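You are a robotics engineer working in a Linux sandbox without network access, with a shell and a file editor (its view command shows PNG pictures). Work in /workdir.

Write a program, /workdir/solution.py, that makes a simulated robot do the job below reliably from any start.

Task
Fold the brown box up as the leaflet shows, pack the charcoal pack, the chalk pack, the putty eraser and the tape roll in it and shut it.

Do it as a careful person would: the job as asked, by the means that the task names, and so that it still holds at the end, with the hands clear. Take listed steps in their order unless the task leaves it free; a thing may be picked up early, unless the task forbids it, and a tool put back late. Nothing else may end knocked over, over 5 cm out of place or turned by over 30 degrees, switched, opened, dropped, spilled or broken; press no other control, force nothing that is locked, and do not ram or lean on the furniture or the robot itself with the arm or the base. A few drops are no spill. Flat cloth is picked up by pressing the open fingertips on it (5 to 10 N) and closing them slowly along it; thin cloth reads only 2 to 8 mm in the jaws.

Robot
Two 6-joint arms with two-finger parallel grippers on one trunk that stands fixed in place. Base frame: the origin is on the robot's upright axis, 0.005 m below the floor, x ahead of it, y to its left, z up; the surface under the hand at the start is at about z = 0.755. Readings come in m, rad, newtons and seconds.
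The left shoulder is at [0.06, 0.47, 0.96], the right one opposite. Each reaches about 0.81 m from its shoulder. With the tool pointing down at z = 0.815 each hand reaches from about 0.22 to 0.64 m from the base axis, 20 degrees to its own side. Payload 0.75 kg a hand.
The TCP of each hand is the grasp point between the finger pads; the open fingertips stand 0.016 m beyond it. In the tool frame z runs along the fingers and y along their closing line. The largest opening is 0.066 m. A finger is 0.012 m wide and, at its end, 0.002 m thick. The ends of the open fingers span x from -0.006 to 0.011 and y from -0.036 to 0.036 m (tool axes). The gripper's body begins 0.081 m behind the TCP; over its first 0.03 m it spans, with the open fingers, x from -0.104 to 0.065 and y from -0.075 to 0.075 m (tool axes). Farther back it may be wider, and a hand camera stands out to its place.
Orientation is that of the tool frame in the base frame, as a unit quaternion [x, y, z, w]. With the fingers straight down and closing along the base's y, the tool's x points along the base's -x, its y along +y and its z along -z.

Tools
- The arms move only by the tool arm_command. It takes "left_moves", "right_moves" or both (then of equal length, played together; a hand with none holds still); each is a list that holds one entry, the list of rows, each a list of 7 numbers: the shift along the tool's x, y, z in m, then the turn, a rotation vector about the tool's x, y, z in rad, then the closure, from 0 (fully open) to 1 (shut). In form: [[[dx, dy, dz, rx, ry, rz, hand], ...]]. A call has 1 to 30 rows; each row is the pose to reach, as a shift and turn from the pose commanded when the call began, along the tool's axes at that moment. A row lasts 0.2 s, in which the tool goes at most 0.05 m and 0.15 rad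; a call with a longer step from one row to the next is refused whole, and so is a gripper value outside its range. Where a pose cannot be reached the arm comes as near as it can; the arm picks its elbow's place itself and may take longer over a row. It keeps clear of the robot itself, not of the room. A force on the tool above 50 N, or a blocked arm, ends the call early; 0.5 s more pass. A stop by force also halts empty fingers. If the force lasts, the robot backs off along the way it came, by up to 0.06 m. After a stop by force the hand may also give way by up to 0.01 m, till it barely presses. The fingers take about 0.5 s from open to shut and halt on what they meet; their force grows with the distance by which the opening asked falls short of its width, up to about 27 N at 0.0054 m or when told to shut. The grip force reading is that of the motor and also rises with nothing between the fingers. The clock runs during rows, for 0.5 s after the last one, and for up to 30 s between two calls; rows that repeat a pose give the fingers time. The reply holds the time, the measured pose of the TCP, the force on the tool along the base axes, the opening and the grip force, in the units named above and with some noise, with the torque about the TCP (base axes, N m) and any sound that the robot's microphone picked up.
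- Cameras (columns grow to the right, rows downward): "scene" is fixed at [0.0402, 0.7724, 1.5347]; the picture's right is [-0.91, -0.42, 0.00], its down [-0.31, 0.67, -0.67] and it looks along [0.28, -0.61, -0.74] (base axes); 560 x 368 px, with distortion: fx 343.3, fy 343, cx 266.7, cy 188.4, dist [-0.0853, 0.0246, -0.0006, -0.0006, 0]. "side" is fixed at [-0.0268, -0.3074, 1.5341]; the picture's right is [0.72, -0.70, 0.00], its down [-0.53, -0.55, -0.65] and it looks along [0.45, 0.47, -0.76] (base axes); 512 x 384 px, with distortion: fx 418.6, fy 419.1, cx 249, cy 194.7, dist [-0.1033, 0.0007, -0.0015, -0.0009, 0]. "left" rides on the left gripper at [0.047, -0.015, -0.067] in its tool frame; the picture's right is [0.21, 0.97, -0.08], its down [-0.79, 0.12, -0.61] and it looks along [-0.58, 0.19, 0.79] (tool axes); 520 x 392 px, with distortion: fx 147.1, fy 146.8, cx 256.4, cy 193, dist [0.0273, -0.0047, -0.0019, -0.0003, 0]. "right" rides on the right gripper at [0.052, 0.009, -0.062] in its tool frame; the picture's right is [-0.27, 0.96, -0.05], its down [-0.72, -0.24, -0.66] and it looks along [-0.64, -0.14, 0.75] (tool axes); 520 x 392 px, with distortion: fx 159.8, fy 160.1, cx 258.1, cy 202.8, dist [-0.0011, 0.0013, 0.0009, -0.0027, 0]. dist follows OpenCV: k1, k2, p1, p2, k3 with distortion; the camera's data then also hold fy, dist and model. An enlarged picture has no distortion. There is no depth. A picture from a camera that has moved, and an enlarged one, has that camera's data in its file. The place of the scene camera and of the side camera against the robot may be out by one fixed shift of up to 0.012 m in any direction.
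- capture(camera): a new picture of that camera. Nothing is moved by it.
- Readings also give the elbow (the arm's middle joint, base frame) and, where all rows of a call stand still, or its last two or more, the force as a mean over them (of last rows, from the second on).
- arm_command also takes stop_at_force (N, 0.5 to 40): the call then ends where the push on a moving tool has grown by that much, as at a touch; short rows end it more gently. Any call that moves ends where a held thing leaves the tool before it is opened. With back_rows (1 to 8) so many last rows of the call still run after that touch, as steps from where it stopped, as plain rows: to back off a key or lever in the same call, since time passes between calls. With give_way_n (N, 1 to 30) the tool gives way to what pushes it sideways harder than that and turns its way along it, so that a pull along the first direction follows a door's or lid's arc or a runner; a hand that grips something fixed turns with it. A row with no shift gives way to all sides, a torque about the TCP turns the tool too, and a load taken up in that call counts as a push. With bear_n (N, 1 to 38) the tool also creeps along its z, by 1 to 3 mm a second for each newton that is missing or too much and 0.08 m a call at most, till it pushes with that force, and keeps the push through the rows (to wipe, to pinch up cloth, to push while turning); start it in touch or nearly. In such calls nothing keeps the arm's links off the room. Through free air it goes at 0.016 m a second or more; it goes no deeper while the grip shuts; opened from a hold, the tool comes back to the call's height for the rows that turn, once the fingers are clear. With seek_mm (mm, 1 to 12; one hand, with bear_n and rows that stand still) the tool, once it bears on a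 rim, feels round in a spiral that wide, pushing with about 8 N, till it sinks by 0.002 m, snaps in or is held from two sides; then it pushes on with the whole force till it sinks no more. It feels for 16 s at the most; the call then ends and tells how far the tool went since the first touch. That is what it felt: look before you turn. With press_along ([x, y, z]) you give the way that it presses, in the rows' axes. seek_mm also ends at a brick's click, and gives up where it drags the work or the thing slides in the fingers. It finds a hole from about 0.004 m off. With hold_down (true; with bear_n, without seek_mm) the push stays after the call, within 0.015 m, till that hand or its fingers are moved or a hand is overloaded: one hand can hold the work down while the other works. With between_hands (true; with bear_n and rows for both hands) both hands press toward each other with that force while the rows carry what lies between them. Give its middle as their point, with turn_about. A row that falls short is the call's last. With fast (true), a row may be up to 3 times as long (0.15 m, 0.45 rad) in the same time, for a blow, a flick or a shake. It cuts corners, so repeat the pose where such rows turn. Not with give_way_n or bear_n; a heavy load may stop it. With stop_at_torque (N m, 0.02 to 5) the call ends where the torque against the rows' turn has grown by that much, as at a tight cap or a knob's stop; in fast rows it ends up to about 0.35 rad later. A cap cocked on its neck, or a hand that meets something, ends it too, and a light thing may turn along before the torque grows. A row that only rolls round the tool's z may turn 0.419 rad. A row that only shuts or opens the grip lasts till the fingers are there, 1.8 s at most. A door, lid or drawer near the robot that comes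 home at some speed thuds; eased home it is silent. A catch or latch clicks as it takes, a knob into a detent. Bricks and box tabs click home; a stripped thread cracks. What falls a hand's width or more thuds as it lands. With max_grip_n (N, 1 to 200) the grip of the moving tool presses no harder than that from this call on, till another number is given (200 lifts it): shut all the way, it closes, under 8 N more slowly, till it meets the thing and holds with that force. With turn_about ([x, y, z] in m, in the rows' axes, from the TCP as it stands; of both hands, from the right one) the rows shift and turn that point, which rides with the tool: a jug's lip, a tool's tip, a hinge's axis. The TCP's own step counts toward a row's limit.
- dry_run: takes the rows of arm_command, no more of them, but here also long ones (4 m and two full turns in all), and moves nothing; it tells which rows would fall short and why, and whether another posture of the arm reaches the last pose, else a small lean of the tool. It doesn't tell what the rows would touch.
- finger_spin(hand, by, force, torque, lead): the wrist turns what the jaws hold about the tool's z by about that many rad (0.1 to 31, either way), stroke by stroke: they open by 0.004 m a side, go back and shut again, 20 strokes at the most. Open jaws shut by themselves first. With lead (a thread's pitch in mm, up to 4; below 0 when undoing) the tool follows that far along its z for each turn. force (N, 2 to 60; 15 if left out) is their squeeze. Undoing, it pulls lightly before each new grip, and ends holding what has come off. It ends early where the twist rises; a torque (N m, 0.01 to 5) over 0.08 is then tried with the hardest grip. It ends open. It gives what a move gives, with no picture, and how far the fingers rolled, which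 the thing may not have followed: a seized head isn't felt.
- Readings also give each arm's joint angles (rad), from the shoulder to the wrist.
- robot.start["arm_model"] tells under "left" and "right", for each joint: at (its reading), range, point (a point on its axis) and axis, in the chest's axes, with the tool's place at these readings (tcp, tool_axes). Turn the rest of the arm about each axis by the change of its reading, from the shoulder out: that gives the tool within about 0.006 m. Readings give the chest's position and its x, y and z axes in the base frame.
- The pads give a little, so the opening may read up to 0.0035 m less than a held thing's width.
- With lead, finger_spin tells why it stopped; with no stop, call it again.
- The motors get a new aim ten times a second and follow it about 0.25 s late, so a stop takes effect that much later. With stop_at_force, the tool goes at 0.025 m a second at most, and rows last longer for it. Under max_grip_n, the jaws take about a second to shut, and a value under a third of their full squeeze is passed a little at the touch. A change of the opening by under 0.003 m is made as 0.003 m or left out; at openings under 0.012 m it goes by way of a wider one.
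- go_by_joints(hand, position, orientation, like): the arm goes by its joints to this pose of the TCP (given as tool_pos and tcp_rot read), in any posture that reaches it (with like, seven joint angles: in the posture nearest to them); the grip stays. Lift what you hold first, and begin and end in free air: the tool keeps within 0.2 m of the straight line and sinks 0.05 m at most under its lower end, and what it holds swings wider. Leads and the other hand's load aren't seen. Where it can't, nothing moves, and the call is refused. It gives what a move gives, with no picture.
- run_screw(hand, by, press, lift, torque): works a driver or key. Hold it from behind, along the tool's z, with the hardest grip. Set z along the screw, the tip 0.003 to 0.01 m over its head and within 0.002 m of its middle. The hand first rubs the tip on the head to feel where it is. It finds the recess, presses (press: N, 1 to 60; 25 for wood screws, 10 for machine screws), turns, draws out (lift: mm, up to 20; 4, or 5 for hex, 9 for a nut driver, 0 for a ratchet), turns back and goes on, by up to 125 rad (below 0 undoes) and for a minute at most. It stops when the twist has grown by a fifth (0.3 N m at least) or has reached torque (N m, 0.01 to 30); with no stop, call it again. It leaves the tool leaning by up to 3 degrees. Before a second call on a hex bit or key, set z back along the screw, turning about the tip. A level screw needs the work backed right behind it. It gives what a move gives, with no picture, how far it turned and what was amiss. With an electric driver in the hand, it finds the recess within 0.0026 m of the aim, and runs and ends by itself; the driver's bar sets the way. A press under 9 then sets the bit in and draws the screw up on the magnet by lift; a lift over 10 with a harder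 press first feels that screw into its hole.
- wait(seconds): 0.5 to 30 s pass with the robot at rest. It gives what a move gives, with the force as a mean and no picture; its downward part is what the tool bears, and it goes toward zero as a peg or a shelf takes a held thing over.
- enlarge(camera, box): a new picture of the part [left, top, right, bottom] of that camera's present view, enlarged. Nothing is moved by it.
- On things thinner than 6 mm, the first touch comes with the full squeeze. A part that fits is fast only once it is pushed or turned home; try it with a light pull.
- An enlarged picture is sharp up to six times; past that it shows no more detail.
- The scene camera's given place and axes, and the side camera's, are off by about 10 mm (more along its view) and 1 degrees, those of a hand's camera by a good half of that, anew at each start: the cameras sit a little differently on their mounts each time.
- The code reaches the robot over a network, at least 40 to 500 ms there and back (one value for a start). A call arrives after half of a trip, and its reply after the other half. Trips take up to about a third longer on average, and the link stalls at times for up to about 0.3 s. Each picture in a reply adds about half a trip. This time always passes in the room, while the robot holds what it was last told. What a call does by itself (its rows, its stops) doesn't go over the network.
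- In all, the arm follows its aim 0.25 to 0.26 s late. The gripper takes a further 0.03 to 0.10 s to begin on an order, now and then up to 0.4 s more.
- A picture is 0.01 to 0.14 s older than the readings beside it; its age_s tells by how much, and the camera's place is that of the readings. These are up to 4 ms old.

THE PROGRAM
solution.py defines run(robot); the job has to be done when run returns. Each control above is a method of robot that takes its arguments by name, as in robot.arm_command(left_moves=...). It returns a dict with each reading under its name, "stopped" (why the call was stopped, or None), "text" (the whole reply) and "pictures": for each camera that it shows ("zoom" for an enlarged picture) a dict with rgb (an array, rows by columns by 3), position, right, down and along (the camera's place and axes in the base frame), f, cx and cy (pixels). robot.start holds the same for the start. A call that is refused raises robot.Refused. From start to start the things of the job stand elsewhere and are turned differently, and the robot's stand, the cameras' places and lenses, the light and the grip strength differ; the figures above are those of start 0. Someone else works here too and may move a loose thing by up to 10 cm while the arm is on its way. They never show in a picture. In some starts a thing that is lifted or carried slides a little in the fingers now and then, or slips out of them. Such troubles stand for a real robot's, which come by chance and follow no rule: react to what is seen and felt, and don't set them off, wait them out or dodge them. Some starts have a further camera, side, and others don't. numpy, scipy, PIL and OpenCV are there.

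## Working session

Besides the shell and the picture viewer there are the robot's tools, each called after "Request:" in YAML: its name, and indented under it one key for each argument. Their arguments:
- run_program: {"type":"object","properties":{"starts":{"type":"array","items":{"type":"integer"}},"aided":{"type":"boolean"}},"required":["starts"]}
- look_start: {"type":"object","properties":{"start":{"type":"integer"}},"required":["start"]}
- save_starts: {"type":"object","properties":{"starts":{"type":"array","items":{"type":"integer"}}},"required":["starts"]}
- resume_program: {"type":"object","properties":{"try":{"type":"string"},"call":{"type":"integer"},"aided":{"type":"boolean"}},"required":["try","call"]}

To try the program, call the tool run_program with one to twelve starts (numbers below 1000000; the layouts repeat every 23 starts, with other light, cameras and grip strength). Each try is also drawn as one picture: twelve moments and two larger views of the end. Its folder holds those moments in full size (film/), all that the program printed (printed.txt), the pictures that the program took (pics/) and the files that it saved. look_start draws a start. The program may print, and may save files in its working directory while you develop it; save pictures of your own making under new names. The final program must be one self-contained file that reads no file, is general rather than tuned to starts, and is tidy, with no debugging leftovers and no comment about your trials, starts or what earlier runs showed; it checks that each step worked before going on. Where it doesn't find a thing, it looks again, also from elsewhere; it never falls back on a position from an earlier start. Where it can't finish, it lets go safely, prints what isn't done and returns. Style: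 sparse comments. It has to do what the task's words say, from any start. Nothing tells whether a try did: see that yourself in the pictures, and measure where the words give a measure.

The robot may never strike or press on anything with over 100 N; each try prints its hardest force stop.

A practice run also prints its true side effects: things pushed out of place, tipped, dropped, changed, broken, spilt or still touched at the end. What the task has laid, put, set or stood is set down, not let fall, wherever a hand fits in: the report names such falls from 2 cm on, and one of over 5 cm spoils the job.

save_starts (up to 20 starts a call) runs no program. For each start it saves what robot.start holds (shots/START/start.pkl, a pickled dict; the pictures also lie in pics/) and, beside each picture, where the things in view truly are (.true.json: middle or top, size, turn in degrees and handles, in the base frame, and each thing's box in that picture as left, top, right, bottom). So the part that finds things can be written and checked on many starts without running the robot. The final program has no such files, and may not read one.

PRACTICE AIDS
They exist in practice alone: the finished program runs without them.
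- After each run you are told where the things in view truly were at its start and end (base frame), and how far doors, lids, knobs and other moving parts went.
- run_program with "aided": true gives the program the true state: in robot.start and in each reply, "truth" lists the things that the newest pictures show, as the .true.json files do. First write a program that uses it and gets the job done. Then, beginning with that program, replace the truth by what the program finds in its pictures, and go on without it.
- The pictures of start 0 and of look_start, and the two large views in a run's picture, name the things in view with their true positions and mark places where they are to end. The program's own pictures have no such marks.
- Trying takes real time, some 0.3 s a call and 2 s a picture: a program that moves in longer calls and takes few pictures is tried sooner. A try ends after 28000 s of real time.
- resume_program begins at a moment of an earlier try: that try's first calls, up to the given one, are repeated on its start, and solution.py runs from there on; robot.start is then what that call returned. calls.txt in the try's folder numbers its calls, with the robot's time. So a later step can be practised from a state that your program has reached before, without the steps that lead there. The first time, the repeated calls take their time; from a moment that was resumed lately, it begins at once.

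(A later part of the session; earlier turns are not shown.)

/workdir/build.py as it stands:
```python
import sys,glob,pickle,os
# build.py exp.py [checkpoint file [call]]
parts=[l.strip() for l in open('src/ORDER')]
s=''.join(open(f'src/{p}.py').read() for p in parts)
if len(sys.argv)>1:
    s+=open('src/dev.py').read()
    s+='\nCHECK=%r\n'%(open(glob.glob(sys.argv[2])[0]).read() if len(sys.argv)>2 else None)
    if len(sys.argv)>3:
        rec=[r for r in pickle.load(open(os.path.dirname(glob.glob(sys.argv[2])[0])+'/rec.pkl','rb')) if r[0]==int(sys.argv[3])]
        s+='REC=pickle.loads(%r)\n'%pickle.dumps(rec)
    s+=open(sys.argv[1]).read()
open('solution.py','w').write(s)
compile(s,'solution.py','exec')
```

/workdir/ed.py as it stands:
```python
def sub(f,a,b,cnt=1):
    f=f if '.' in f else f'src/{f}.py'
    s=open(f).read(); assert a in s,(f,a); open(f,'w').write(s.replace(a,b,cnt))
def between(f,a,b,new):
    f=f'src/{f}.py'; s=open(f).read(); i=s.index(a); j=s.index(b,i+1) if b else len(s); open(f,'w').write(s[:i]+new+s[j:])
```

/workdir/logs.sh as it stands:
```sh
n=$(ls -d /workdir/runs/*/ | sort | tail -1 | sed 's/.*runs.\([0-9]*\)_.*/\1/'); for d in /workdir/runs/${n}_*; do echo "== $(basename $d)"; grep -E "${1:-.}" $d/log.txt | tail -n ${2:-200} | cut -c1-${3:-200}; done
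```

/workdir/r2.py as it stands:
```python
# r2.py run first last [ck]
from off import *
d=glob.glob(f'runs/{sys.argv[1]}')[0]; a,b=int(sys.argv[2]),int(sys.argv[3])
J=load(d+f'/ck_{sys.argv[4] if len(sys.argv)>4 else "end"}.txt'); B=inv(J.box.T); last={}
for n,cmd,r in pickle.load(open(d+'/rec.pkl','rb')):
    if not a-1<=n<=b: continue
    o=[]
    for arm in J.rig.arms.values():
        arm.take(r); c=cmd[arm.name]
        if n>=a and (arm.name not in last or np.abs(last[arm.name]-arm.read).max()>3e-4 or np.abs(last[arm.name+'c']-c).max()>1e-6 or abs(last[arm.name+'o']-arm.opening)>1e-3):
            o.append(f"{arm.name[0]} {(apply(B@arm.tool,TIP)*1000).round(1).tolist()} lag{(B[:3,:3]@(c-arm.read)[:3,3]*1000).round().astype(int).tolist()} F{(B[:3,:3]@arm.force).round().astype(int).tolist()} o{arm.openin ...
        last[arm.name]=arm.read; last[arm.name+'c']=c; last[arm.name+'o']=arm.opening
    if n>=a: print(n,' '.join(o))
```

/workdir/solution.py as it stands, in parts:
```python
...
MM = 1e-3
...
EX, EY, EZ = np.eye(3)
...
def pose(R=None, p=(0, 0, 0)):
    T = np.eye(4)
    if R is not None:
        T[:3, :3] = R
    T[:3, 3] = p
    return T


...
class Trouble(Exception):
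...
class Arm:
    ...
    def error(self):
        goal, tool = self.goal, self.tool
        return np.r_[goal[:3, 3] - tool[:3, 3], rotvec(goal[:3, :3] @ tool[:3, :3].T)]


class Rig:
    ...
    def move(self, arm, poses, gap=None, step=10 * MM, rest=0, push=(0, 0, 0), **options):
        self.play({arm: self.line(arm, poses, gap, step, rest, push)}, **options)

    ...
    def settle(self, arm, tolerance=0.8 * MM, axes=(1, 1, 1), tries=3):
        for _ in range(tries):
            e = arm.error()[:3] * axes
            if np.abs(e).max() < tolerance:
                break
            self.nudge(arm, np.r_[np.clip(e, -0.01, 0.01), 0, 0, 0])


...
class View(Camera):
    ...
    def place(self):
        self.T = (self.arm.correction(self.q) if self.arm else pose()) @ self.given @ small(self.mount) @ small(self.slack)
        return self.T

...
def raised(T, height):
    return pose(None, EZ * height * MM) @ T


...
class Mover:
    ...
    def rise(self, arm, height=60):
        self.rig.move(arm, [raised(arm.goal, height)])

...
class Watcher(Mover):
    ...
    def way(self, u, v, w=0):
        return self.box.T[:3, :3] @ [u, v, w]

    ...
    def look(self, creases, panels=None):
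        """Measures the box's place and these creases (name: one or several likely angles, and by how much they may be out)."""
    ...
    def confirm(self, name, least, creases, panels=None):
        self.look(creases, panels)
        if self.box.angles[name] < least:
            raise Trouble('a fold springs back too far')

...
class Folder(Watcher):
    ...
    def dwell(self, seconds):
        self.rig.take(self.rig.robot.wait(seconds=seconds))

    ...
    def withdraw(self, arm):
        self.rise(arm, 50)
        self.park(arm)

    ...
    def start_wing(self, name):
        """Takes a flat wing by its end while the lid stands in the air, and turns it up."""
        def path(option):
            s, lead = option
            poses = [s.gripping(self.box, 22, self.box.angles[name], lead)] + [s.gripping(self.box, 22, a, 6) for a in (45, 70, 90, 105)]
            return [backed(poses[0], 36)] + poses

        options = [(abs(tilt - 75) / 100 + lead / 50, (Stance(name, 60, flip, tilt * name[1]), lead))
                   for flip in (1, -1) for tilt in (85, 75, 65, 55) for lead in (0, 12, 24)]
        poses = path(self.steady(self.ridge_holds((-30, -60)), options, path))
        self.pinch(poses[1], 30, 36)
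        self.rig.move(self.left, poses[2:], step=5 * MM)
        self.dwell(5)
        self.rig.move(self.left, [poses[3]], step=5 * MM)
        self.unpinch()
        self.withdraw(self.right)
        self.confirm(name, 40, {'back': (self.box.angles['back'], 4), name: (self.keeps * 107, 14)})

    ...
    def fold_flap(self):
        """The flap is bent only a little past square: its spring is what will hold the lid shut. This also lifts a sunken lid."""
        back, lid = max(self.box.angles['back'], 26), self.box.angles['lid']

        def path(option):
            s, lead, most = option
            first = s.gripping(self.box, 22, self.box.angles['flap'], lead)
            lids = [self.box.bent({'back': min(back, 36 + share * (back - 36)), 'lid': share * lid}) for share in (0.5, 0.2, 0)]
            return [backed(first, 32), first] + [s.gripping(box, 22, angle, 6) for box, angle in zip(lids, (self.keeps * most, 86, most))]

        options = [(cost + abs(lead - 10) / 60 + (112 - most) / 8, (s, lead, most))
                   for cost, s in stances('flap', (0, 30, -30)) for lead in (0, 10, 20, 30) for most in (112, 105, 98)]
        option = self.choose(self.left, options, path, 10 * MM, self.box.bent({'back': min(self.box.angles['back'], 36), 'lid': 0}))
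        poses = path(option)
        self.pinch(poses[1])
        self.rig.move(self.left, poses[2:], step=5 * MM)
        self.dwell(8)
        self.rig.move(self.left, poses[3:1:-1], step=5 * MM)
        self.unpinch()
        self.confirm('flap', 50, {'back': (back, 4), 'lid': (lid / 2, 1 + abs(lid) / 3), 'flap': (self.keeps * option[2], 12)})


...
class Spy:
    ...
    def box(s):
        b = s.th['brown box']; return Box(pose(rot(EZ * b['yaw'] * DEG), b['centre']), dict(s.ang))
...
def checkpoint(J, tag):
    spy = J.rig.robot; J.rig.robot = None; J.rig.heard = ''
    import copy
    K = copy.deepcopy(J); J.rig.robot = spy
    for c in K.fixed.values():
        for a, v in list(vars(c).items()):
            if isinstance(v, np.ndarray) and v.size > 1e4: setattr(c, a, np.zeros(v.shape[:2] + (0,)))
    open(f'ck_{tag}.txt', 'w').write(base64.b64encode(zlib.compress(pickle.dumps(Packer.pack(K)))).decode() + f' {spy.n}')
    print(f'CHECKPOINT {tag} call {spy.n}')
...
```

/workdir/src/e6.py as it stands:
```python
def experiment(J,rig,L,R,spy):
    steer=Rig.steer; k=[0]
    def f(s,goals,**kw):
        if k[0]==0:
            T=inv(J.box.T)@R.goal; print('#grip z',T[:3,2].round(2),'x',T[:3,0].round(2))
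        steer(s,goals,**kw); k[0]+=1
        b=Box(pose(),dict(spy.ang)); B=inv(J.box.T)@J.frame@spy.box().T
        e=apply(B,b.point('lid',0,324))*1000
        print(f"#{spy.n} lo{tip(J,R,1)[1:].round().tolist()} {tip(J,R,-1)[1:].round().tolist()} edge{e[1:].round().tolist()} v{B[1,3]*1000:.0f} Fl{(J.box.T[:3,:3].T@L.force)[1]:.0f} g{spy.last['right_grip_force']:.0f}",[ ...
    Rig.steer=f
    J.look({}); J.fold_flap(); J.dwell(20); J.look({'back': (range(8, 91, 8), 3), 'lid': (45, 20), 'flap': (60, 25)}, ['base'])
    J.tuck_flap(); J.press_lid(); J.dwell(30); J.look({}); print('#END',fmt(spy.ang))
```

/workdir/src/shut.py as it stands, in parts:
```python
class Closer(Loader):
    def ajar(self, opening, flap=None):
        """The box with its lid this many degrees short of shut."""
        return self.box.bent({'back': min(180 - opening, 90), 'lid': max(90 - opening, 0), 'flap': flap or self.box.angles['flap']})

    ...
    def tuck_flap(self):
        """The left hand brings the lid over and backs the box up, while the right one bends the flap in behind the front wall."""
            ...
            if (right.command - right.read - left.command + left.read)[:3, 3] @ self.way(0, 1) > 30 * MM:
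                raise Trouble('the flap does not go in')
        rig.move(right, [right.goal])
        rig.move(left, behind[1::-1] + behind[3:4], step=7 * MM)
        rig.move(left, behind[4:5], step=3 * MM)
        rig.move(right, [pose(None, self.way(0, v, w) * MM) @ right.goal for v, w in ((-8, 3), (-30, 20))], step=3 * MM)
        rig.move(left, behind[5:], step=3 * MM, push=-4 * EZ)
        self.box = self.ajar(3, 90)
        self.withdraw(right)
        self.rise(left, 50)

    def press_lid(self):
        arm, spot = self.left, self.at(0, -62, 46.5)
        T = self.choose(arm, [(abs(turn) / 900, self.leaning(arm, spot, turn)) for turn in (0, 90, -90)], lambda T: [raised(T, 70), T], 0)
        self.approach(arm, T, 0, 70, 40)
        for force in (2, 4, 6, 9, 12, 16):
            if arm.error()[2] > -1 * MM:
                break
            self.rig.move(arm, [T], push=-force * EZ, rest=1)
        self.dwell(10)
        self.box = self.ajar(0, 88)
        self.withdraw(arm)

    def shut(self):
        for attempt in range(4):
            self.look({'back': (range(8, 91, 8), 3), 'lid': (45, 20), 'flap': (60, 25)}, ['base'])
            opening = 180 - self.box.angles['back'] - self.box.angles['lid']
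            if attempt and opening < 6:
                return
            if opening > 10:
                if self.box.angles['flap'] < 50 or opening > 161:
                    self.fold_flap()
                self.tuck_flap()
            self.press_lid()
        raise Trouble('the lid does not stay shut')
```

```bash
cd /workdir && sed -n '/CHECKPOINT 19/,/#718/p' runs/090_start146/log.txt | cut -c1-170; grep -B1 "CHECKPOINT 19" runs/090_start146/log.txt | head -1 | cut -c1-170;  python3 r2.py 090_start146 662 678 19 | sed 's/ l .* r / r /' | cut -c1-90; sed -n '/def pack/,$p' src/pack.py; sed -n '/def packed/,/^$/p;/def check_place/,/^$/p' src/pack.py
```

```text
CHECKPOINT 19 call 667
#687 LOOK [390,9] 0 d[1,1] a0.81 top=92(-6) inner=87(+8)
#693 THINGS char [442,-28] d11 z-21 13° TILT23 | chal [350,52] d2 z1 -0° | putt [413,75] d2 z1 -0° | tape [360,-40] d1 z1 0°
#695 TROUBLE 20 the charcoal pack is no longer there @ pack:1936 transfer:1910 pick_up:1896
#706 LOOK [390,9] 0 d[0,1] a0.81 top=92(-6) inner=87(+8)
#712 LOOK [390,9] 0 d[0,1] a0.82 top=92(-6) inner=87(+8)
#718 THINGS char [442,-29] d11 z-21 13° TILT23 | chal [350,52] d2 z1 -0° | putt [412,75] d2 z1 -0° | tape [360,-40] d1 z1 0°
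#667 THINGS char [327,-230] d13 z-2 -0° | chal [348,51] d2 z1 -0° | putt [412,74] d2 z1 -0° | tape [360,-41] d1 z1 0°
662 r [-127.8,-309.6,348.2] lag[-4,-3,4] F[7,8,5] o65.6 g0
663 r [-5.9,-279.4,184.7] lag[0,-1,0] F[2,2,6] o65.6 g0
665 r [124.0,-279.5,186.4] lag[3,1,5] F[-17,-6,-4] o65.6 g0
667 r [-128.0,-309.6,344.2] lag[-4,-2,7] F[10,8,6] o65.6 g0
668 r [-63.0,-241.1,62.6] lag[0,3,1] F[2,2,6] o65.6 g0
670 r [-62.5,-239.4,32.9] lag[0,1,0] F[2,4,6] o60.5 g0
671 r [-62.2,-239.2,9.2] lag[-1,1,-1] F[3,1,6] o60.5 g0
672 r [-61.9,-239.7,8.4] lag[-1,1,0] F[-2,-3,4] o34.3 g8
673 r [-62.5,-238.4,63.6] lag[6,6,15] F[-1,-3,-10] o34.3 g8
674 r [42.0,-29.0,66.4] lag[0,4,8] F[-19,-25,0] o34.3 g8
675 r [42.4,-28.7,31.5] lag[-2,3,2] F[4,3,6] o34.6 g8
676 r [39.4,-28.4,27.5] lag[3,8,30] F[19,23,-6] o34.3 g8
677 r [41.6,-25.3,17.8] lag[-3,0,-10] F[-4,-8,16] o34.8 g8
678 r [41.3,-24.7,15.1] lag[-4,-1,-12] F[0,-1,16] o34.8 g8
    def packed(self, name):
        low, high = self.extent_in_box(name)
        return (low[[0, 6]] > -81 * MM).all() and (high[[0, 6]] < [81 * MM, 93 * MM]).all()

    def lone_clearance(self, arm):
        other = self.other(arm)
        return self.clearance_test(arm, True, beside=[other.solve(self.home(other))])

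    def finger_room(self, name, T):
        """How far to open round a thing, and the room that this leaves between the fingertips and anything else."""
        width = width_in(self.things[name], inv(self.things[name].T) @ T)

        def room(slack):
            tips = apply(T, np.array([(x * MM, f * (width / 2 + slack), 10 * MM) for x in (-6, 2, 11) for f in (-1, 1)]))
            return min([slack] + [t.distance(tips).min() - 4 * MM for k, t in self.things.items() if k != name])

        slack = max(np.minimum(np.arange(3, 12) * MM, (FULL_GAP - width) / 2), key=room)
        return width + 2 * slack, room(slack)

    def slots(self, name, awkward, at_once=False):
        """For places in the box, the best way to bring the thing there in one grip. Unless at once, its neighbours may have to go first."""
        thing, found, holds = self.things[name], [], []
        tests = {arm: self.lone_clearance(arm) for arm in (self.left, self.right)}
        walls = self.box.frames()[1:], PANEL_LOW[1:], PANEL_HIGH[1:]
        for cost, grip, held in grips(thing, awkward):
            T, gap = thing.T @ grip, width_in(thing, grip) + 10 * MM
            hand = SPHERES[:, :3] + np.outer(SPHERES[:, 4] * gap, EY)
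            for arm, test in tests.items():
                ease = self.ease(arm, [T, raised(T, 60)], gap, test)
                if ease > 0 and (solid_distance(*walls, apply(T, hand)) > SPHERES[:, 3]).all():
                    room = self.finger_room(name, T)[1] / MM
                    cramped = 0.4 * max(0, 5 - room) + 20 * (at_once and room <= 0)
                    holds.append((cost + cramped - 0.5 * ease, arm, grip, held, apply(held, hand), apply(held, -EZ * arm.kin.HAND), arm.kin.shoulder))
        if not holds:
            return found
        costs, arms, picks, poses, hands, wrists, shoulders = map(np.array, zip(*sorted(holds, key=lambda hold: hold[0])))
        for u, v, yaw in product(range(-50, 51, 10), range(-58, 73, 10), range(0, 360, 60 if thing.round else 15)):
            place = pose(rot(EZ * yaw * DEG), [u * MM, v * MM, HALF_CARD + thing.size[2] / 2])
            (low, high), there = extent(thing, place), self.box.T @ place
            if low[[0, 6]].min() < -76 * MM or high[0] > 76 * MM or high[6] > 85 * MM:
                continue
            within = np.flatnonzero(np.linalg.norm(apply(there, wrists) - shoulders, axis=1) < 0.592)[:60]
            room = solid_distance(*walls, apply(there, hands[within].reshape(-1, 3))).reshape(-1, len(SPHERES)) - SPHERES[:, 3]
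            for i in within[room.min(1) > 3 * MM][:8]:
                if self.ease(arms[i], [there @ poses[i], raised(there @ poses[i], 60)], 0, tests[arms[i]]) > 0.2:
                    found.append(Slot(costs[i], low, high, arms[i], picks[i], poses[i], place))
                    break
        return found

    def arrange(self, repack):
        """A slot for each thing within reach, well apart from the others. To repack is to move things that are in the way."""
        slots = {}
        for name in self.things:
            stay = [Slot(-3.0, *self.extent_in_box(name))] if self.packed(name) else []
            if repack:
                moves = self.slots(name, not stay, True)
            else:
                moves = [] if stay else self.slots(name, False) or self.slots(name, True)
            slots |= {name: stay + moves} if stay + moves else {}
        tables = {name: [np.array([s[i] for s in found]) for i in range(3)] for name, found in slots.items()}
        best = math.inf, {}
        for _ in range(500):
            plan, shares = {}, {}
            for noise, name in product((2, 0, 0), self.chance.permutation(list(slots))):
                cost, low, high = tables[name]
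                crowding = sum(np.maximum(20 - apart(low, high, s.low, s.high) / MM, 0) ** 2 / 40 for k, s in plan.items() if k != name) + 0 * cost
                i = np.argmin(cost + crowding + self.chance.uniform(0, noise, len(cost)))
                plan[name], shares[name] = slots[name][i], cost[i] + crowding[i] / 2
            best = min(best, (sum(shares.values()), plan), key=lambda b: b[0])
        return sorted([(str(name), slot) for name, slot in best[1].items() if slot.arm], key=lambda move: -move[1].cost)

    def viable(self, name, slot):
        pick, put = self.things[name].T @ slot.grip, self.box.T @ slot.place @ slot.held
        gaps = width_in(self.things[name], slot.grip) + 10 * MM, 0
        return (all(self.ease(slot.arm, [T, raised(T, 60)], gap, self.lone_clearance(slot.arm)) > -0.2 for T, gap in zip((pick, put), gaps))
                and self.finger_room(name, pick)[1] > 0
                and all(apart(slot.low, slot.high, *self.extent_in_box(k)) > 5 * MM for k in self.things if k != name))

    def next_move(self):
        for attempt in range(3):
            self.moves = self.arrange(attempt == 2) if attempt else self.moves
            for i, move in enumerate(self.moves):
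                if self.viable(*move):
                    return self.moves.pop(i)
        raise OutOfReach('no hand can bring the remaining things into the box')

    def check_place(self, name, arm):
        """A last look from the hand. Glare can mislead it, so a place that was doubted and then measured again is trusted."""
        views, thing = [self.snapshot(arm)], self.things[name]
        seen, clearness = fit_thing(views, name, thing, self.box, 20)
        bare = vote(views, self.box, apply(thing.T, thing.outline() * [0.7, 0.7, 1])[None], board_green).mean()
        if clearness > 0.5 and np.linalg.norm((thing.T - seen.T)[:3, 3]) < 9 * MM:
            thing.T = blend(thing.T, seen.T, 0.7)
        elif (clearness > 0.75 or bare > 0.25) and np.linalg.norm(thing.T[:3, 3] - self.doubted) > 9 * MM:
            self.doubted = thing.T[:3, 3]
            raise Trouble(f'the {name} is no longer there')

    def pick_up(self, name, slot):
        arm, rig, thing = slot.arm, self.rig, self.things[name]
        self.park(self.other(arm))
        self.travel(arm, raised(thing.T @ slot.grip, 55), FULL_GAP)
        self.check_place(name, arm)
        T, width = thing.T @ slot.grip, width_in(thing, slot.grip)
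        gap = self.finger_room(name, T)[0]
        rig.move(arm, [raised(T, 24)], gap, rest=2)
        rig.settle(arm, axes=(1, 1, 0.5))
        rig.move(arm, [T], step=3 * MM)
        if arm.error()[2] > -8 * MM:
            rig.move(arm, [T], 0, rest=6, max_grip_n=10)
        if arm.gap or not thing.size[:2].min() - 8 * MM < arm.opening < width + 8 * MM:
            rig.move(arm, [T], gap, rest=2)
            raise Trouble(f'the {name} is not in the fingers')

    def transfer(self, name, slot):
        arm, rig = slot.arm, self.rig
        self.pick_up(name, slot)
        width = arm.opening
        self.rise(arm, 55)
        thing, T = self.things.pop(name), self.box.T @ slot.place @ slot.held
        arm.load = apply(inv(slot.held), -thing.outline())
        if arm.opening > width - 8 * MM:
            self.approach(arm, raised(T, 1), 0, 60, 24)
        if arm.opening < width - 8 * MM:
            raise Trouble(f'the {name} slipped out of the fingers')
        rig.move(arm, [raised(T, -1)], push=-2 * EZ, rest=1)
        rig.move(arm, [raised(T, 1)], arm.opening + 11 * MM, rest=3)
        arm.load = np.zeros((0, 3))
        self.rise(arm, 65)
        self.things[name] = Thing(self.box.T @ slot.place, thing.size, thing.round)

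    def pack(self, count):
        """Goes on until so many of the things lie in the box."""
        if not any(map(self.packed, self.things)):
            self.bring_to(PACK_STATION)
        for _ in range(5):
            if not self.fresh:
                self.look_for_things()
            self.fresh = sum(map(self.packed, self.things)) >= count
            if self.fresh:
                return
            self.far_limit = max(self.far_limit, *[t.T[0, 3] + 0.05 for t in self.things.values()])
            self.transfer(*self.next_move())
        raise Trouble('the things do not stay in the box')
    def packed(self, name):
        low, high = self.extent_in_box(name)
        return (low[[0, 6]] > -81 * MM).all() and (high[[0, 6]] < [81 * MM, 93 * MM]).all()

    def check_place(self, name, arm):
        """A last look from the hand. Glare can mislead it, so a place that was doubted and then measured again is trusted."""
        views, thing = [self.snapshot(arm)], self.things[name]
        seen, clearness = fit_thing(views, name, thing, self.box, 20)
        bare = vote(views, self.box, apply(thing.T, thing.outline() * [0.7, 0.7, 1])[None], board_green).mean()
        if clearness > 0.5 and np.linalg.norm((thing.T - seen.T)[:3, 3]) < 9 * MM:
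            thing.T = blend(thing.T, seen.T, 0.7)
        elif (clearness > 0.75 or bare > 0.25) and np.linalg.norm(thing.T[:3, 3] - self.doubted) > 9 * MM:
            self.doubted = thing.T[:3, 3]
            raise Trouble(f'the {name} is no longer there')
```

```bash
cd /workdir && cat > /tmp/e.py <<'E'
from ed import *
sub('pack','''        rig.settle(arm, axes=(1, 1, 0.5))
        rig.move(arm, [T], step=3 * MM)
''','''        if arm.error()[2] > -9 * MM:
            rig.settle(arm, axes=(1, 1, 0.5))
            rig.move(arm, [T], step=3 * MM)
''')
sub('pack','''        rig.move(arm, [raised(T, -1)], push=-2 * EZ, rest=1)
''','''        if arm.error()[2] < -6 * MM:  # an end rests on a wall
            T = pose(None, -10 * MM * self.way(*np.sign(slot.place[:2, 3]))) @ T
            rig.move(arm, [raised(T, 8), raised(T, 1)], step=3 * MM)
        rig.move(arm, [raised(T, -1)], push=-2 * EZ, rest=1)
''')
sub('dev',"J.rig.heard = ''","J.rig.heard = 'click' * ('click' in J.rig.heard)")
E
PYTHONPATH=. python3 /tmp/e.py; sed -i "s/J.dwell(30); J.look({}); print/J.dwell(30); J.dwell(30); J.look({}); print/" src/e6.py; python3 build.py src/e6.py 'runs/090_start150/ck_20.txt'; sed -i 's/(112 - most) \/ 8/(130 - most) \/ 8/; s/for most in (112, 105, 98)/for most in (130, 124)/' solution.py; grep -c "130, 124" solution.py
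```

```text
1
```

Request:
resume_program:
  try: "090_start150"
  call: 779
  aided: true

```text
start 150: the program ran to its end; ended at 2102 s after 116 calls; force stops 0; side effects: none; picture: runs/093_start150/film.png
truly, at the start (base frame, m): brown box middle [0.502, 0.234, 0.754], turned 4.0 degrees; charcoal pack middle [0.581, -0.098, 0.769], turned -103.0 degrees; brown box inside top [0.502, 0.236, 0.755], turned 4.0 degrees; chalk pack middle [0.519, -0.069, 0.769], turned -127.0 degrees; putty eraser middle [0.445, -0.04, 0.768], turned -75.0 degrees; tape roll middle [0.379, -0.035, 0.769], turned -174.0 degrees; brown box left front ear middle [0.397, 0.105, 0.754], turned to -0.0 degrees (shut 90.0, open 0.0); brown box left side middle [0.388, 0.226, 0.754], turned to 0.0 degrees (shut 90.0, open 0.0); narrow green board middle [0.476, -0.07, 0.756], turned -101.0 degrees; red drape middle [0.455, -0.292, 0.771], its own corners [[0.421, -0.278, 0.753], [0.379, -0.348, 0.769], [0.529, -0.347, 0.753], [0.473, -0.202, 0.753]], 29% lying open; brown box front wall middle [0.51, 0.115, 0.754], turned to -0.0 degrees (shut 90.0, open 0.0); brown box wall top middle [0.512, 0.089, 0.754], turned to 0.0 degrees (shut 90.0, open 0.0); brown box inner wall middle [0.514, 0.064, 0.754], turned to 0.0 degrees (shut 90.0, open 0.0); brown box left back ear middle [0.381, 0.345, 0.754], turned to 0.0 degrees (shut 90.0, open 0.0); brown box back wall middle [0.494, 0.353, 0.754], turned to -0.0 degrees (shut 90.0, open 0.0); brown box right front ear middle [0.624, 0.12, 0.754], turned to -0.0 degrees (shut 90.0, open 0.0)
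truly, at the end (base frame, m): brown box middle [0.447, 0.12, 0.754], turned -4.0 degrees; charcoal pack middle [0.475, 0.084, 0.764], turned -110.0 degrees; brown box inside top [0.447, 0.121, 0.755], turned -4.0 degrees; chalk pack middle [0.404, 0.08, 0.764], turned -94.0 degrees; putty eraser middle [0.506, 0.153, 0.763], turned -22.0 degrees; tape roll middle [0.414, 0.151, 0.764], turned 13.0 degrees; brown box lid flap middle [0.45, 0.159, 0.973], turned to 0.8 degrees (shut 90.0, open 0.0); brown box lid middle [0.453, 0.204, 0.874], turned to 59.9 degrees (shut 90.0, open 0.0); brown box left lid wing middle [0.364, 0.193, 0.869], turned to 87.9 degrees (shut 90.0, open 0.0); brown box right lid wing middle [0.539, 0.181, 0.869], turned to 88.2 degrees (shut 90.0, open 0.0); brown box left back ear middle [0.388, 0.218, 0.776], turned to 87.3 degrees (shut 90.0, open 0.0); brown box back wall middle [0.455, 0.229, 0.772], turned to 54.4 degrees (shut 90.0, open 0.0); brown box left side middle [0.356, 0.126, 0.776], turned to 90.2 degrees (shut 90.0, open 0.0); brown box right back ear middle [0.519, 0.209, 0.776], turned to 87.5 degrees (shut 90.0, open 0.0); brown box wall top middle [0.441, 0.026, 0.798], turned to 92.4 degrees (shut 90.0, open 0.0); brown box right side middle [0.538, 0.113, 0.776], turned to 90.5 degrees (shut 90.0, open 0.0)
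truly, parts that move: brown box left front ear turns from 90 (shut) to 0 (open) degrees: -0 at the start, -0 to 89.6 on the way, 89.6 at the end; brown box left side turns from 90 (shut) to 0 (open) degrees: 0 at the start, 0 to 90.2 on the way, 90.2 at the end; brown box front wall turns from 90 (shut) to 0 (open) degrees: -0 at the start, -0 to 89.5 on the way, 89.4 at the end; brown box wall top turns from 90 (shut) to 0 (open) degrees: 0 at the start, 0 to 92.5 on the way, 92.4 at the end; brown box inner wall turns from 90 (shut) to 0 (open) degrees: 0 at the start, 0 to 86.7 on the way, 86.7 at the end; brown box left back ear turns from 90 (shut) to 0 (open) degrees: 0 at the start, 0 to 109.6 on the way, 87.3 at the end; brown box back wall turns from 90 (shut) to 0 (open) degrees: -0 at the start, -0 to 90.5 on the way, 54.4 at the end; brown box right front ear turns from 90 (shut) to 0 (open) degrees: -0 at the start, -0 to 89.6 on the way, 89.6 at the end
```

```bash
cd /workdir && ./logs.sh 'LOOK|END|TROUBLE' 40 150; python3 build.py; cp -r src src_ctx13
```

```text
== 093_start150
#785 LOOK [392,135] -8 d[1,-1] a0.76 top=92(-8) inner=87(+10)
#799 LOOK [391,136] -8 d[0,0] a0.80 top=92(-8) back=30(-0) lid=-1(+0) flap=80(-2)
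#807 LOOK [391,136] -8 d[0,-1] a0.76 top=92(-8) inner=87(+10) back=30(+0) lid=-1(-0) flap=60(+20)
#END GAVE UP the box does not look as it should
```

```bash
cd /workdir && grep " lo" runs/093_start150/log.txt | sed 's/\.0//g' | cut -c1-100; python3 r2.py 093_start150 819 831 | sed 's/ lag[^ ]*//g; s/ o[0-9.]* g[0-9]*//g' | cut -c1-100;  python3 r2.py 093_start150 845 858 | sed 's/ lag[^ ]*//g; s/ o[0-9.]* g[0-9]*//g' | cut -c1-100
```

```text
#829 lo[-86, 83] [-55, 101] edge[-78, 108] v-3 Fl2 g0 [90.1, 69.6, 96.3]
#830 lo[-84, 82] [-53, 100] edge[-77, 107] v-2 Fl1 g1 [89.8, 70.2, 99.5]
#831 lo[-83, 79] [-52, 97] edge[-77, 106] v-2 Fl-0 g1 [89.6, 71, 101.6]
#832 lo[-82, 77] [-51, 96] edge[-77, 104] v-1 Fl1 g1 [89.4, 71.6, 102.9]
#833 lo[-79, 78] [-48, 97] edge[-76, 105] v-1 Fl2 g1 [89.2, 71.7, 108.5]
#834 lo[-79, 76] [-48, 95] edge[-77, 104] v-1 Fl1 g0 [89.1, 72.2, 110.2]
#835 lo[-80, 72] [-49, 92] edge[-78, 100] v-1 Fl2 g1 [89.3, 73.1, 109.1]
#836 lo[-80, 69] [-49, 88] edge[-78, 96] v-0 Fl1 g2 [89.3, 74.5, 108.9]
#837 lo[-81, 65] [-50, 84] edge[-79, 91] v0 Fl1 g2 [89.3, 76.1, 107.7]
#838 lo[-82, 60] [-51, 79] edge[-81, 85] v0 Fl1 g0 [89.5, 77.9, 106.3]
#839 lo[-83, 54] [-52, 73] edge[-83, 78] v0 Fl1 g2 [89.5, 80.2, 104.2]
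#840 lo[-84, 52] [-52, 71] edge[-83, 75] v0 Fl2 g2 [89.5, 80.9, 103.8]
#841 lo[-84, 50] [-52, 68] edge[-82, 72] v1 Fl3 g1 [89.5, 81.9, 104.7]
#END GAVE UP the box does not look as it should
819 l [-58.3,-18.2,84.5] F[-13,9,2] r [-60.5,-133.7,88.2] F[9,14,-10]
820 l [-58.3,-18.3,84.3] F[-11,8,2] r [-91.8,-105.0,142.2] F[-10,-17,1]
821 r [-82.4,-96.2,118.6] F[-9,-19,1]
822 r [-81.2,-85.6,108.2] F[-9,-19,0]
823 r [-80.9,-80.6,93.3] F[-9,-16,2]
824 l [-60.8,-18.5,123.6] F[-3,2,-9] r [-80.9,-80.4,93.2] F[-8,-16,3]
825 l [-74.9,106.7,75.1] F[15,-2,-7]
826 l [-76.4,109.1,35.4] F[5,-1,5]
827 l [-75.9,109.9,35.3] F[-13,1,2]
828 l [-75.1,91.3,35.5] F[-11,5,6]
829 l [-75.2,86.5,35.4] F[7,2,1] r [-81.3,-79.1,92.0] F[-9,-22,2]
830 l [-76.5,87.1,36.3] F[5,1,1] r [-81.2,-77.5,91.2] F[-9,-21,3]
831 l [-76.3,87.9,36.7] F[3,0,1] r [-81.7,-76.1,88.2] F[-10,-22,4]
845 r [-71.6,-110.6,78.8] F[10,20,-4]
846 l [-75.2,-19.0,45.4] F[1,1,8]
847 r [-72.0,-112.8,128.2] F[-2,-2,-9]
848 r [-140.1,-457.3,335.5] F[10,10,8]
849 l [-74.6,-20.8,95.7] F[-4,2,-9] r [-140.1,-457.3,335.5] F[10,9,8]
850 l [-61.7,-70.7,115.9] F[-17,18,-2] r [-140.1,-457.3,335.4] F[10,9,8]
851 l [-60.9,-71.5,87.7] F[5,-4,6]
852 l [-60.2,-74.0,54.0] F[4,-4,12]
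853 l [-60.4,-74.2,53.1] F[5,-6,12]
854 l [-60.4,-73.4,51.2] F[2,-2,12]
855 l [-60.5,-73.3,50.7] F[2,-2,12]
856 l [-60.4,-73.3,50.8] F[7,-6,16]
857 l [-60.8,-71.4,48.7] F[2,-2,15]
858 l [-62.5,-70.3,43.2] F[3,-4,13]
```

```bash
cd /workdir && cat > /tmp/e.py <<'E'
from ed import *
sub('job',"(112 - most) / 8","(107 - most) / 8")
sub('job',"for most in (112, 105, 98)","for most in (107, 99)")
sub('shut','''        self.withdraw(right)
        self.rise(left, 50)
''','''        self.withdraw(right)
        self.dwell(10)
        self.withdraw(left)
''')
sub('shut','''        self.dwell(10)
        self.box = self.ajar(0, 88)''','''        self.dwell(5)
        self.box = self.ajar(0, 88)''')
between('shut',"    def shut(self):",None,'''    def shut(self):
        tucked = False
        for _ in range(7):
            self.look({'back': (range(8, 91, 8), 3), 'lid': (45, 20), 'flap': (60, 25)}, ['base'])
            opening = 180 - self.box.angles['back'] - self.box.angles['lid']
            if tucked and opening < 6:
                return
            tucked = opening < 10
            if tucked:
                self.press_lid()
            elif self.box.angles['flap'] < 50 or opening > 168:
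                self.fold_flap()
            else:
                self.tuck_flap()
        raise Trouble('the lid does not stay shut')
''')
sub('job',"max(self.box.angles['back'], 26)","max(self.box.angles['back'], 30)")
sub('job',"self.confirm('flap', 50, {'back': (back, 4),","self.confirm('flap', 50, {'back': (back - 3, 6),")
E
PYTHONPATH=. python3 /tmp/e.py; tail -c 300 src/shut.py; python3 build.py && python3 -m pyflakes solution.py 2>&1 | head -3; rm -r src_ctx13; cp -r src src_ctx13; grep -n -B3 -A3 "^class Job" solution.py
```

```text
   return
            tucked = opening < 10
            if tucked:
                self.press_lid()
            elif self.box.angles['flap'] < 50 or opening > 168:
                self.fold_flap()
            else:
                self.tuck_flap()
        raise Trouble('the lid does not stay shut')
python3.13: No module named pyflakes
2040-        raise Trouble('the lid does not stay shut')
2041-
2042-
2043:class Job(Closer):
2044-    def steps(self):
2045-        """Each step of the leaflet: its name, how it is done, and the creases that it leaves in doubt if it fails."""
2046-        yield 'finding the box', self.survey, None
```

Request:
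run_program:
  starts: [200,201,202,203,204,205,206,207,209,210,212,219]

```text
start 200: the program ran to its end; ended at 1990 s after 840 calls; force stops 0; side effects: none; picture: runs/094_start200/film.png
truly, at the start (base frame, m): brown box middle [0.429, 0.153, 0.749], turned 9.0 degrees; charcoal pack middle [0.561, -0.155, 0.765], turned -104.0 degrees; brown box inside top [0.429, 0.154, 0.751], turned 9.0 degrees; chalk pack middle [0.485, -0.154, 0.765], turned 106.0 degrees; putty eraser middle [0.421, -0.169, 0.765], turned -129.0 degrees; tape roll middle [0.331, -0.169, 0.766], turned 71.0 degrees; narrow green board middle [0.446, -0.171, 0.752], turned -82.0 degrees; brown box left side middle [0.316, 0.135, 0.749], turned to 0.0 degrees (shut 90.0, open 0.0); brown box left front ear middle [0.335, 0.015, 0.749], turned to -0.0 degrees (shut 90.0, open 0.0); brown box front wall middle [0.448, 0.035, 0.749], turned to -0.0 degrees (shut 90.0, open 0.0); brown box left back ear middle [0.298, 0.252, 0.749], turned to 0.0 degrees (shut 90.0, open 0.0); brown box wall top middle [0.452, 0.009, 0.749], turned to 0.0 degrees (shut 90.0, open 0.0); brown box inner wall middle [0.456, -0.016, 0.749], turned to 0.0 degrees (shut 90.0, open 0.0); brown box back wall middle [0.41, 0.271, 0.749], turned to -0.0 degrees (shut 90.0, open 0.0); red drape middle [0.455, -0.364, 0.766], its own corners [[0.422, -0.352, 0.748], [0.382, -0.424, 0.765], [0.533, -0.416, 0.748], [0.47, -0.274, 0.748]], 28% lying open; brown box right side middle [0.542, 0.171, 0.749], turned to 0.0 degrees (shut 90.0, open 0.0)
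truly, at the end (base frame, m): brown box middle [0.391, 0.0, 0.749], turned 2.0 degrees; charcoal pack middle [0.38, 0.052, 0.759], turned -163.0 degrees; brown box inside top [0.391, 0.001, 0.751], turned 2.0 degrees; chalk pack middle [0.424, 0.012, 0.759], turned 16.0 degrees; putty eraser middle [0.431, -0.045, 0.76], turned -73.0 degrees; tape roll middle [0.356, -0.048, 0.761], turned 25.0 degrees; red drape middle [0.455, -0.364, 0.766], its own corners [[0.422, -0.352, 0.748], [0.382, -0.424, 0.765], [0.533, -0.416, 0.748], [0.47, -0.274, 0.748]], 28% lying open; brown box wall top middle [0.393, -0.094, 0.794], turned to 92.2 degrees (shut 90.0, open 0.0); brown box left front ear middle [0.33, -0.095, 0.772], turned to 89.6 degrees (shut 90.0, open 0.0); brown box left back ear middle [0.322, 0.091, 0.772], turned to 89.4 degrees (shut 90.0, open 0.0); brown box front wall middle [0.393, -0.097, 0.772], turned to 89.4 degrees (shut 90.0, open 0.0); brown box back wall middle [0.388, 0.097, 0.772], turned to 87.8 degrees (shut 90.0, open 0.0); brown box inner wall middle [0.393, -0.09, 0.772], turned to 86.9 degrees (shut 90.0, open 0.0); narrow green board middle [0.445, -0.171, 0.752], turned -82.0 degrees; brown box lid flap middle [0.393, -0.086, 0.769], turned to 85.5 degrees (shut 90.0, open 0.0); brown box right back ear middle [0.455, 0.095, 0.772], turned to 89.4 degrees (shut 90.0, open 0.0)
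truly, parts that move: brown box left side turns from 90 (shut) to 0 (open) degrees: 0 at the start, 0 to 136.5 on the way, 89.5 at the end; brown box left front ear turns from 90 (shut) to 0 (open) degrees: -0 at the start, -2.9 to 145.1 on the way, 89.6 at the end; brown box front wall turns from 90 (shut) to 0 (open) degrees: -0 at the start, -2.2 to 90.9 on the way, 89.4 at the end; brown box left back ear turns from 90 (shut) to 0 (open) degrees: 0 at the start, -3.1 to 145.5 on the way, 89.4 at the end; brown box wall top turns from 90 (shut) to 0 (open) degrees: 0 at the start, -0.1 to 93.8 on the way, 92.2 at the end; brown box inner wall turns from 90 (shut) to 0 (open) degrees: 0 at the start, 0 to 128.7 on the way, 86.9 at the end; brown box back wall turns from 90 (shut) to 0 (open) degrees: -0 at the start, -1.6 to 90.5 on the way, 87.8 at the end; brown box right side turns from 90 (shut) to 0 (open) degrees: 0 at the start, 0 to 137.5 on the way, 89.6 at the end

start 201: the program ran to its end; ended at 2127 s after 939 calls; force stops 0; side effects: kit charcoal broken; picture: runs/094_start201/film.png
truly, at the start (base frame, m): brown box middle [0.441, 0.307, 0.754], turned 4.0 degrees; charcoal pack middle [0.618, 0.036, 0.771], turned 110.0 degrees; brown box inside top [0.441, 0.309, 0.756], turned 4.0 degrees; chalk pack middle [0.548, -0.001, 0.77], turned -97.0 degrees; putty eraser middle [0.477, -0.033, 0.769], turned -158.0 degrees; tape roll middle [0.412, -0.042, 0.771], turned 166.0 degrees; narrow green board middle [0.512, -0.006, 0.757], turned -67.0 degrees; brown box left front ear middle [0.336, 0.178, 0.754], turned to -0.0 degrees (shut 90.0, open 0.0); red drape middle [0.552, -0.208, 0.771], its own corners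 [[0.517, -0.199, 0.753], [0.485, -0.275, 0.77], [0.637, -0.253, 0.753], [0.557, -0.117, 0.753]], 28% lying open; brown box left side middle [0.327, 0.299, 0.754], turned to 0.0 degrees (shut 90.0, open 0.0); brown box front wall middle [0.449, 0.188, 0.754], turned to -0.0 degrees (shut 90.0, open 0.0); brown box wall top middle [0.451, 0.163, 0.754], turned to 0.0 degrees (shut 90.0, open 0.0); brown box inner wall middle [0.453, 0.137, 0.754], turned to 0.0 degrees (shut 90.0, open 0.0); brown box left back ear middle [0.319, 0.418, 0.754], turned to 0.0 degrees (shut 90.0, open 0.0); brown box right front ear middle [0.563, 0.194, 0.754], turned to -0.0 degrees (shut 90.0, open 0.0); brown box back wall middle [0.433, 0.426, 0.754], turned to -0.0 degrees (shut 90.0, open 0.0)
truly, at the end (base frame, m): brown box middle [0.401, 0.165, 0.754], turned 5.0 degrees; charcoal pack middle [0.402, 0.172, 0.765], turned 9.0 degrees; brown box inside top [0.401, 0.167, 0.756], turned 5.0 degrees; chalk pack middle [0.378, 0.222, 0.764], turned -176.0 degrees; brown box left back ear middle [0.327, 0.252, 0.777], turned to 89.4 degrees (shut 90.0, open 0.0); brown box back wall middle [0.392, 0.262, 0.777], turned to 87.4 degrees (shut 90.0, open 0.0); brown box left lid wing middle [0.316, 0.162, 0.778], turned to 96.0 degrees (shut 90.0, open 0.0); brown box lid middle [0.401, 0.172, 0.796], turned to 94.7 degrees (shut 90.0, open 0.0); brown box left side middle [0.31, 0.157, 0.777], turned to 89.6 degrees (shut 90.0, open 0.0); brown box right back ear middle [0.459, 0.264, 0.777], turned to 89.4 degrees (shut 90.0, open 0.0); brown box wall top middle [0.41, 0.072, 0.799], turned to 92.2 degrees (shut 90.0, open 0.0); brown box left front ear middle [0.347, 0.066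, 0.777], turned to 89.6 degrees (shut 90.0, open 0.0); brown box right lid wing middle [0.486, 0.177, 0.778], turned to 96.1 degrees (shut 90.0, open 0.0); brown box right side middle [0.492, 0.173, 0.777], turned to 89.6 degrees (shut 90.0, open 0.0); brown box lid flap middle [0.409, 0.08, 0.774], turned to 84.9 degrees (shut 90.0, open 0.0); brown box inner wall middle [0.409, 0.076, 0.777], turned to 86.9 degrees (shut 90.0, open 0.0)
truly, parts that move: brown box left front ear turns from 90 (shut) to 0 (open) degrees: -0 at the start, -4.2 to 147.7 on the way, 89.6 at the end; brown box left side turns from 90 (shut) to 0 (open) degrees: 0 at the start, -0.4 to 137.6 on the way, 89.6 at the end; brown box front wall turns from 90 (shut) to 0 (open) degrees: -0 at the start, -2.8 to 90.9 on the way, 89.4 at the end; brown box wall top turns from 90 (shut) to 0 (open) degrees: 0 at the start, 0 to 93.8 on the way, 92.2 at the end; brown box inner wall turns from 90 (shut) to 0 (open) degrees: 0 at the start, 0 to 126.5 on the way, 86.9 at the end; brown box left back ear turns from 90 (shut) to 0 (open) degrees: 0 at the start, -4.4 to 145.5 on the way, 89.4 at the end; brown box right front ear turns from 90 (shut) to 0 (open) degrees: -0 at the start, -3 to 146.9 on the way, 89.6 at the end; brown box back wall turns from 90 (shut) to 0 (open) degrees: -0 at the start, -1.5 to 90.5 on the way, 87.4 at the end

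start 202: the program ran to its end; ended at 1933 s after 828 calls; force stops 0; side effects: none; picture: runs/094_start202/film.png
truly, at the start (base frame, m): brown box middle [0.385, 0.099, 0.756], turned 10.0 degrees; charcoal pack middle [0.605, -0.207, 0.771], turned -79.0 degrees; brown box inside top [0.385, 0.101, 0.757], turned 10.0 degrees; chalk pack middle [0.511, -0.203, 0.771], turned 92.0 degrees; putty eraser middle [0.449, -0.174, 0.77], turned -79.0 degrees; tape roll middle [0.375, -0.206, 0.772], turned -131.0 degrees; narrow green board middle [0.492, -0.196, 0.758], turned -92.0 degrees; brown box left side middle [0.273, 0.079, 0.756], turned to 0.0 degrees (shut 90.0, open 0.0); brown box front wall middle [0.407, -0.018, 0.756], turned to -0.0 degrees (shut 90.0, open 0.0); brown box back wall middle [0.364, 0.217, 0.756], turned to -0.0 degrees (shut 90.0, open 0.0); brown box left back ear middle [0.252, 0.196, 0.756], turned to 0.0 degrees (shut 90.0, open 0.0); brown box left front ear middle [0.295, -0.041, 0.756], turned to -0.0 degrees (shut 90.0, open 0.0); brown box inner wall middle [0.416, -0.069, 0.756], turned to 0.0 degrees (shut 90.0, open 0.0); brown box wall top middle [0.411, -0.044, 0.756], turned to -0.0 degrees (shut 90.0, open 0.0); brown box right side middle [0.498, 0.12, 0.756], turned to 0.0 degrees (shut 90.0, open 0.0); brown box right back ear middle [0.476, 0.236, 0.756], turned to 0.0 degrees (shut 90.0, open 0.0)
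truly, at the end (base frame, m): brown box middle [0.391, 0.004, 0.756], turned 1.0 degrees; charcoal pack middle [0.411, 0.035, 0.766], turned -89.0 degrees; brown box inside top [0.391, 0.006, 0.757], turned 1.0 degrees; chalk pack middle [0.352, 0.043, 0.766], turned 91.0 degrees; putty eraser middle [0.422, -0.057, 0.765], turned -179.0 degrees; tape roll middle [0.354, -0.048, 0.767], turned -54.0 degrees; brown box left back ear middle [0.324, 0.097, 0.779], turned to 89.4 degrees (shut 90.0, open 0.0); brown box wall top middle [0.392, -0.089, 0.801], turned to 92.1 degrees (shut 90.0, open 0.0); brown box left front ear middle [0.329, -0.09, 0.779], turned to 89.6 degrees (shut 90.0, open 0.0); brown box back wall middle [0.39, 0.102, 0.779], turned to 87.3 degrees (shut 90.0, open 0.0); brown box front wall middle [0.392, -0.092, 0.779], turned to 89.4 degrees (shut 90.0, open 0.0); brown box inner wall middle [0.392, -0.085, 0.779], turned to 87.0 degrees (shut 90.0, open 0.0); brown box lid flap middle [0.392, -0.081, 0.776], turned to 84.9 degrees (shut 90.0, open 0.0); narrow green board middle [0.494, -0.196, 0.758], turned -92.0 degrees; brown box right front ear middle [0.455, -0.088, 0.779], turned to 89.6 degrees (shut 90.0, open 0.0); brown box left lid wing middle [0.306, 0.008, 0.78], turned to 96.9 degrees (shut 90.0, open 0.0)
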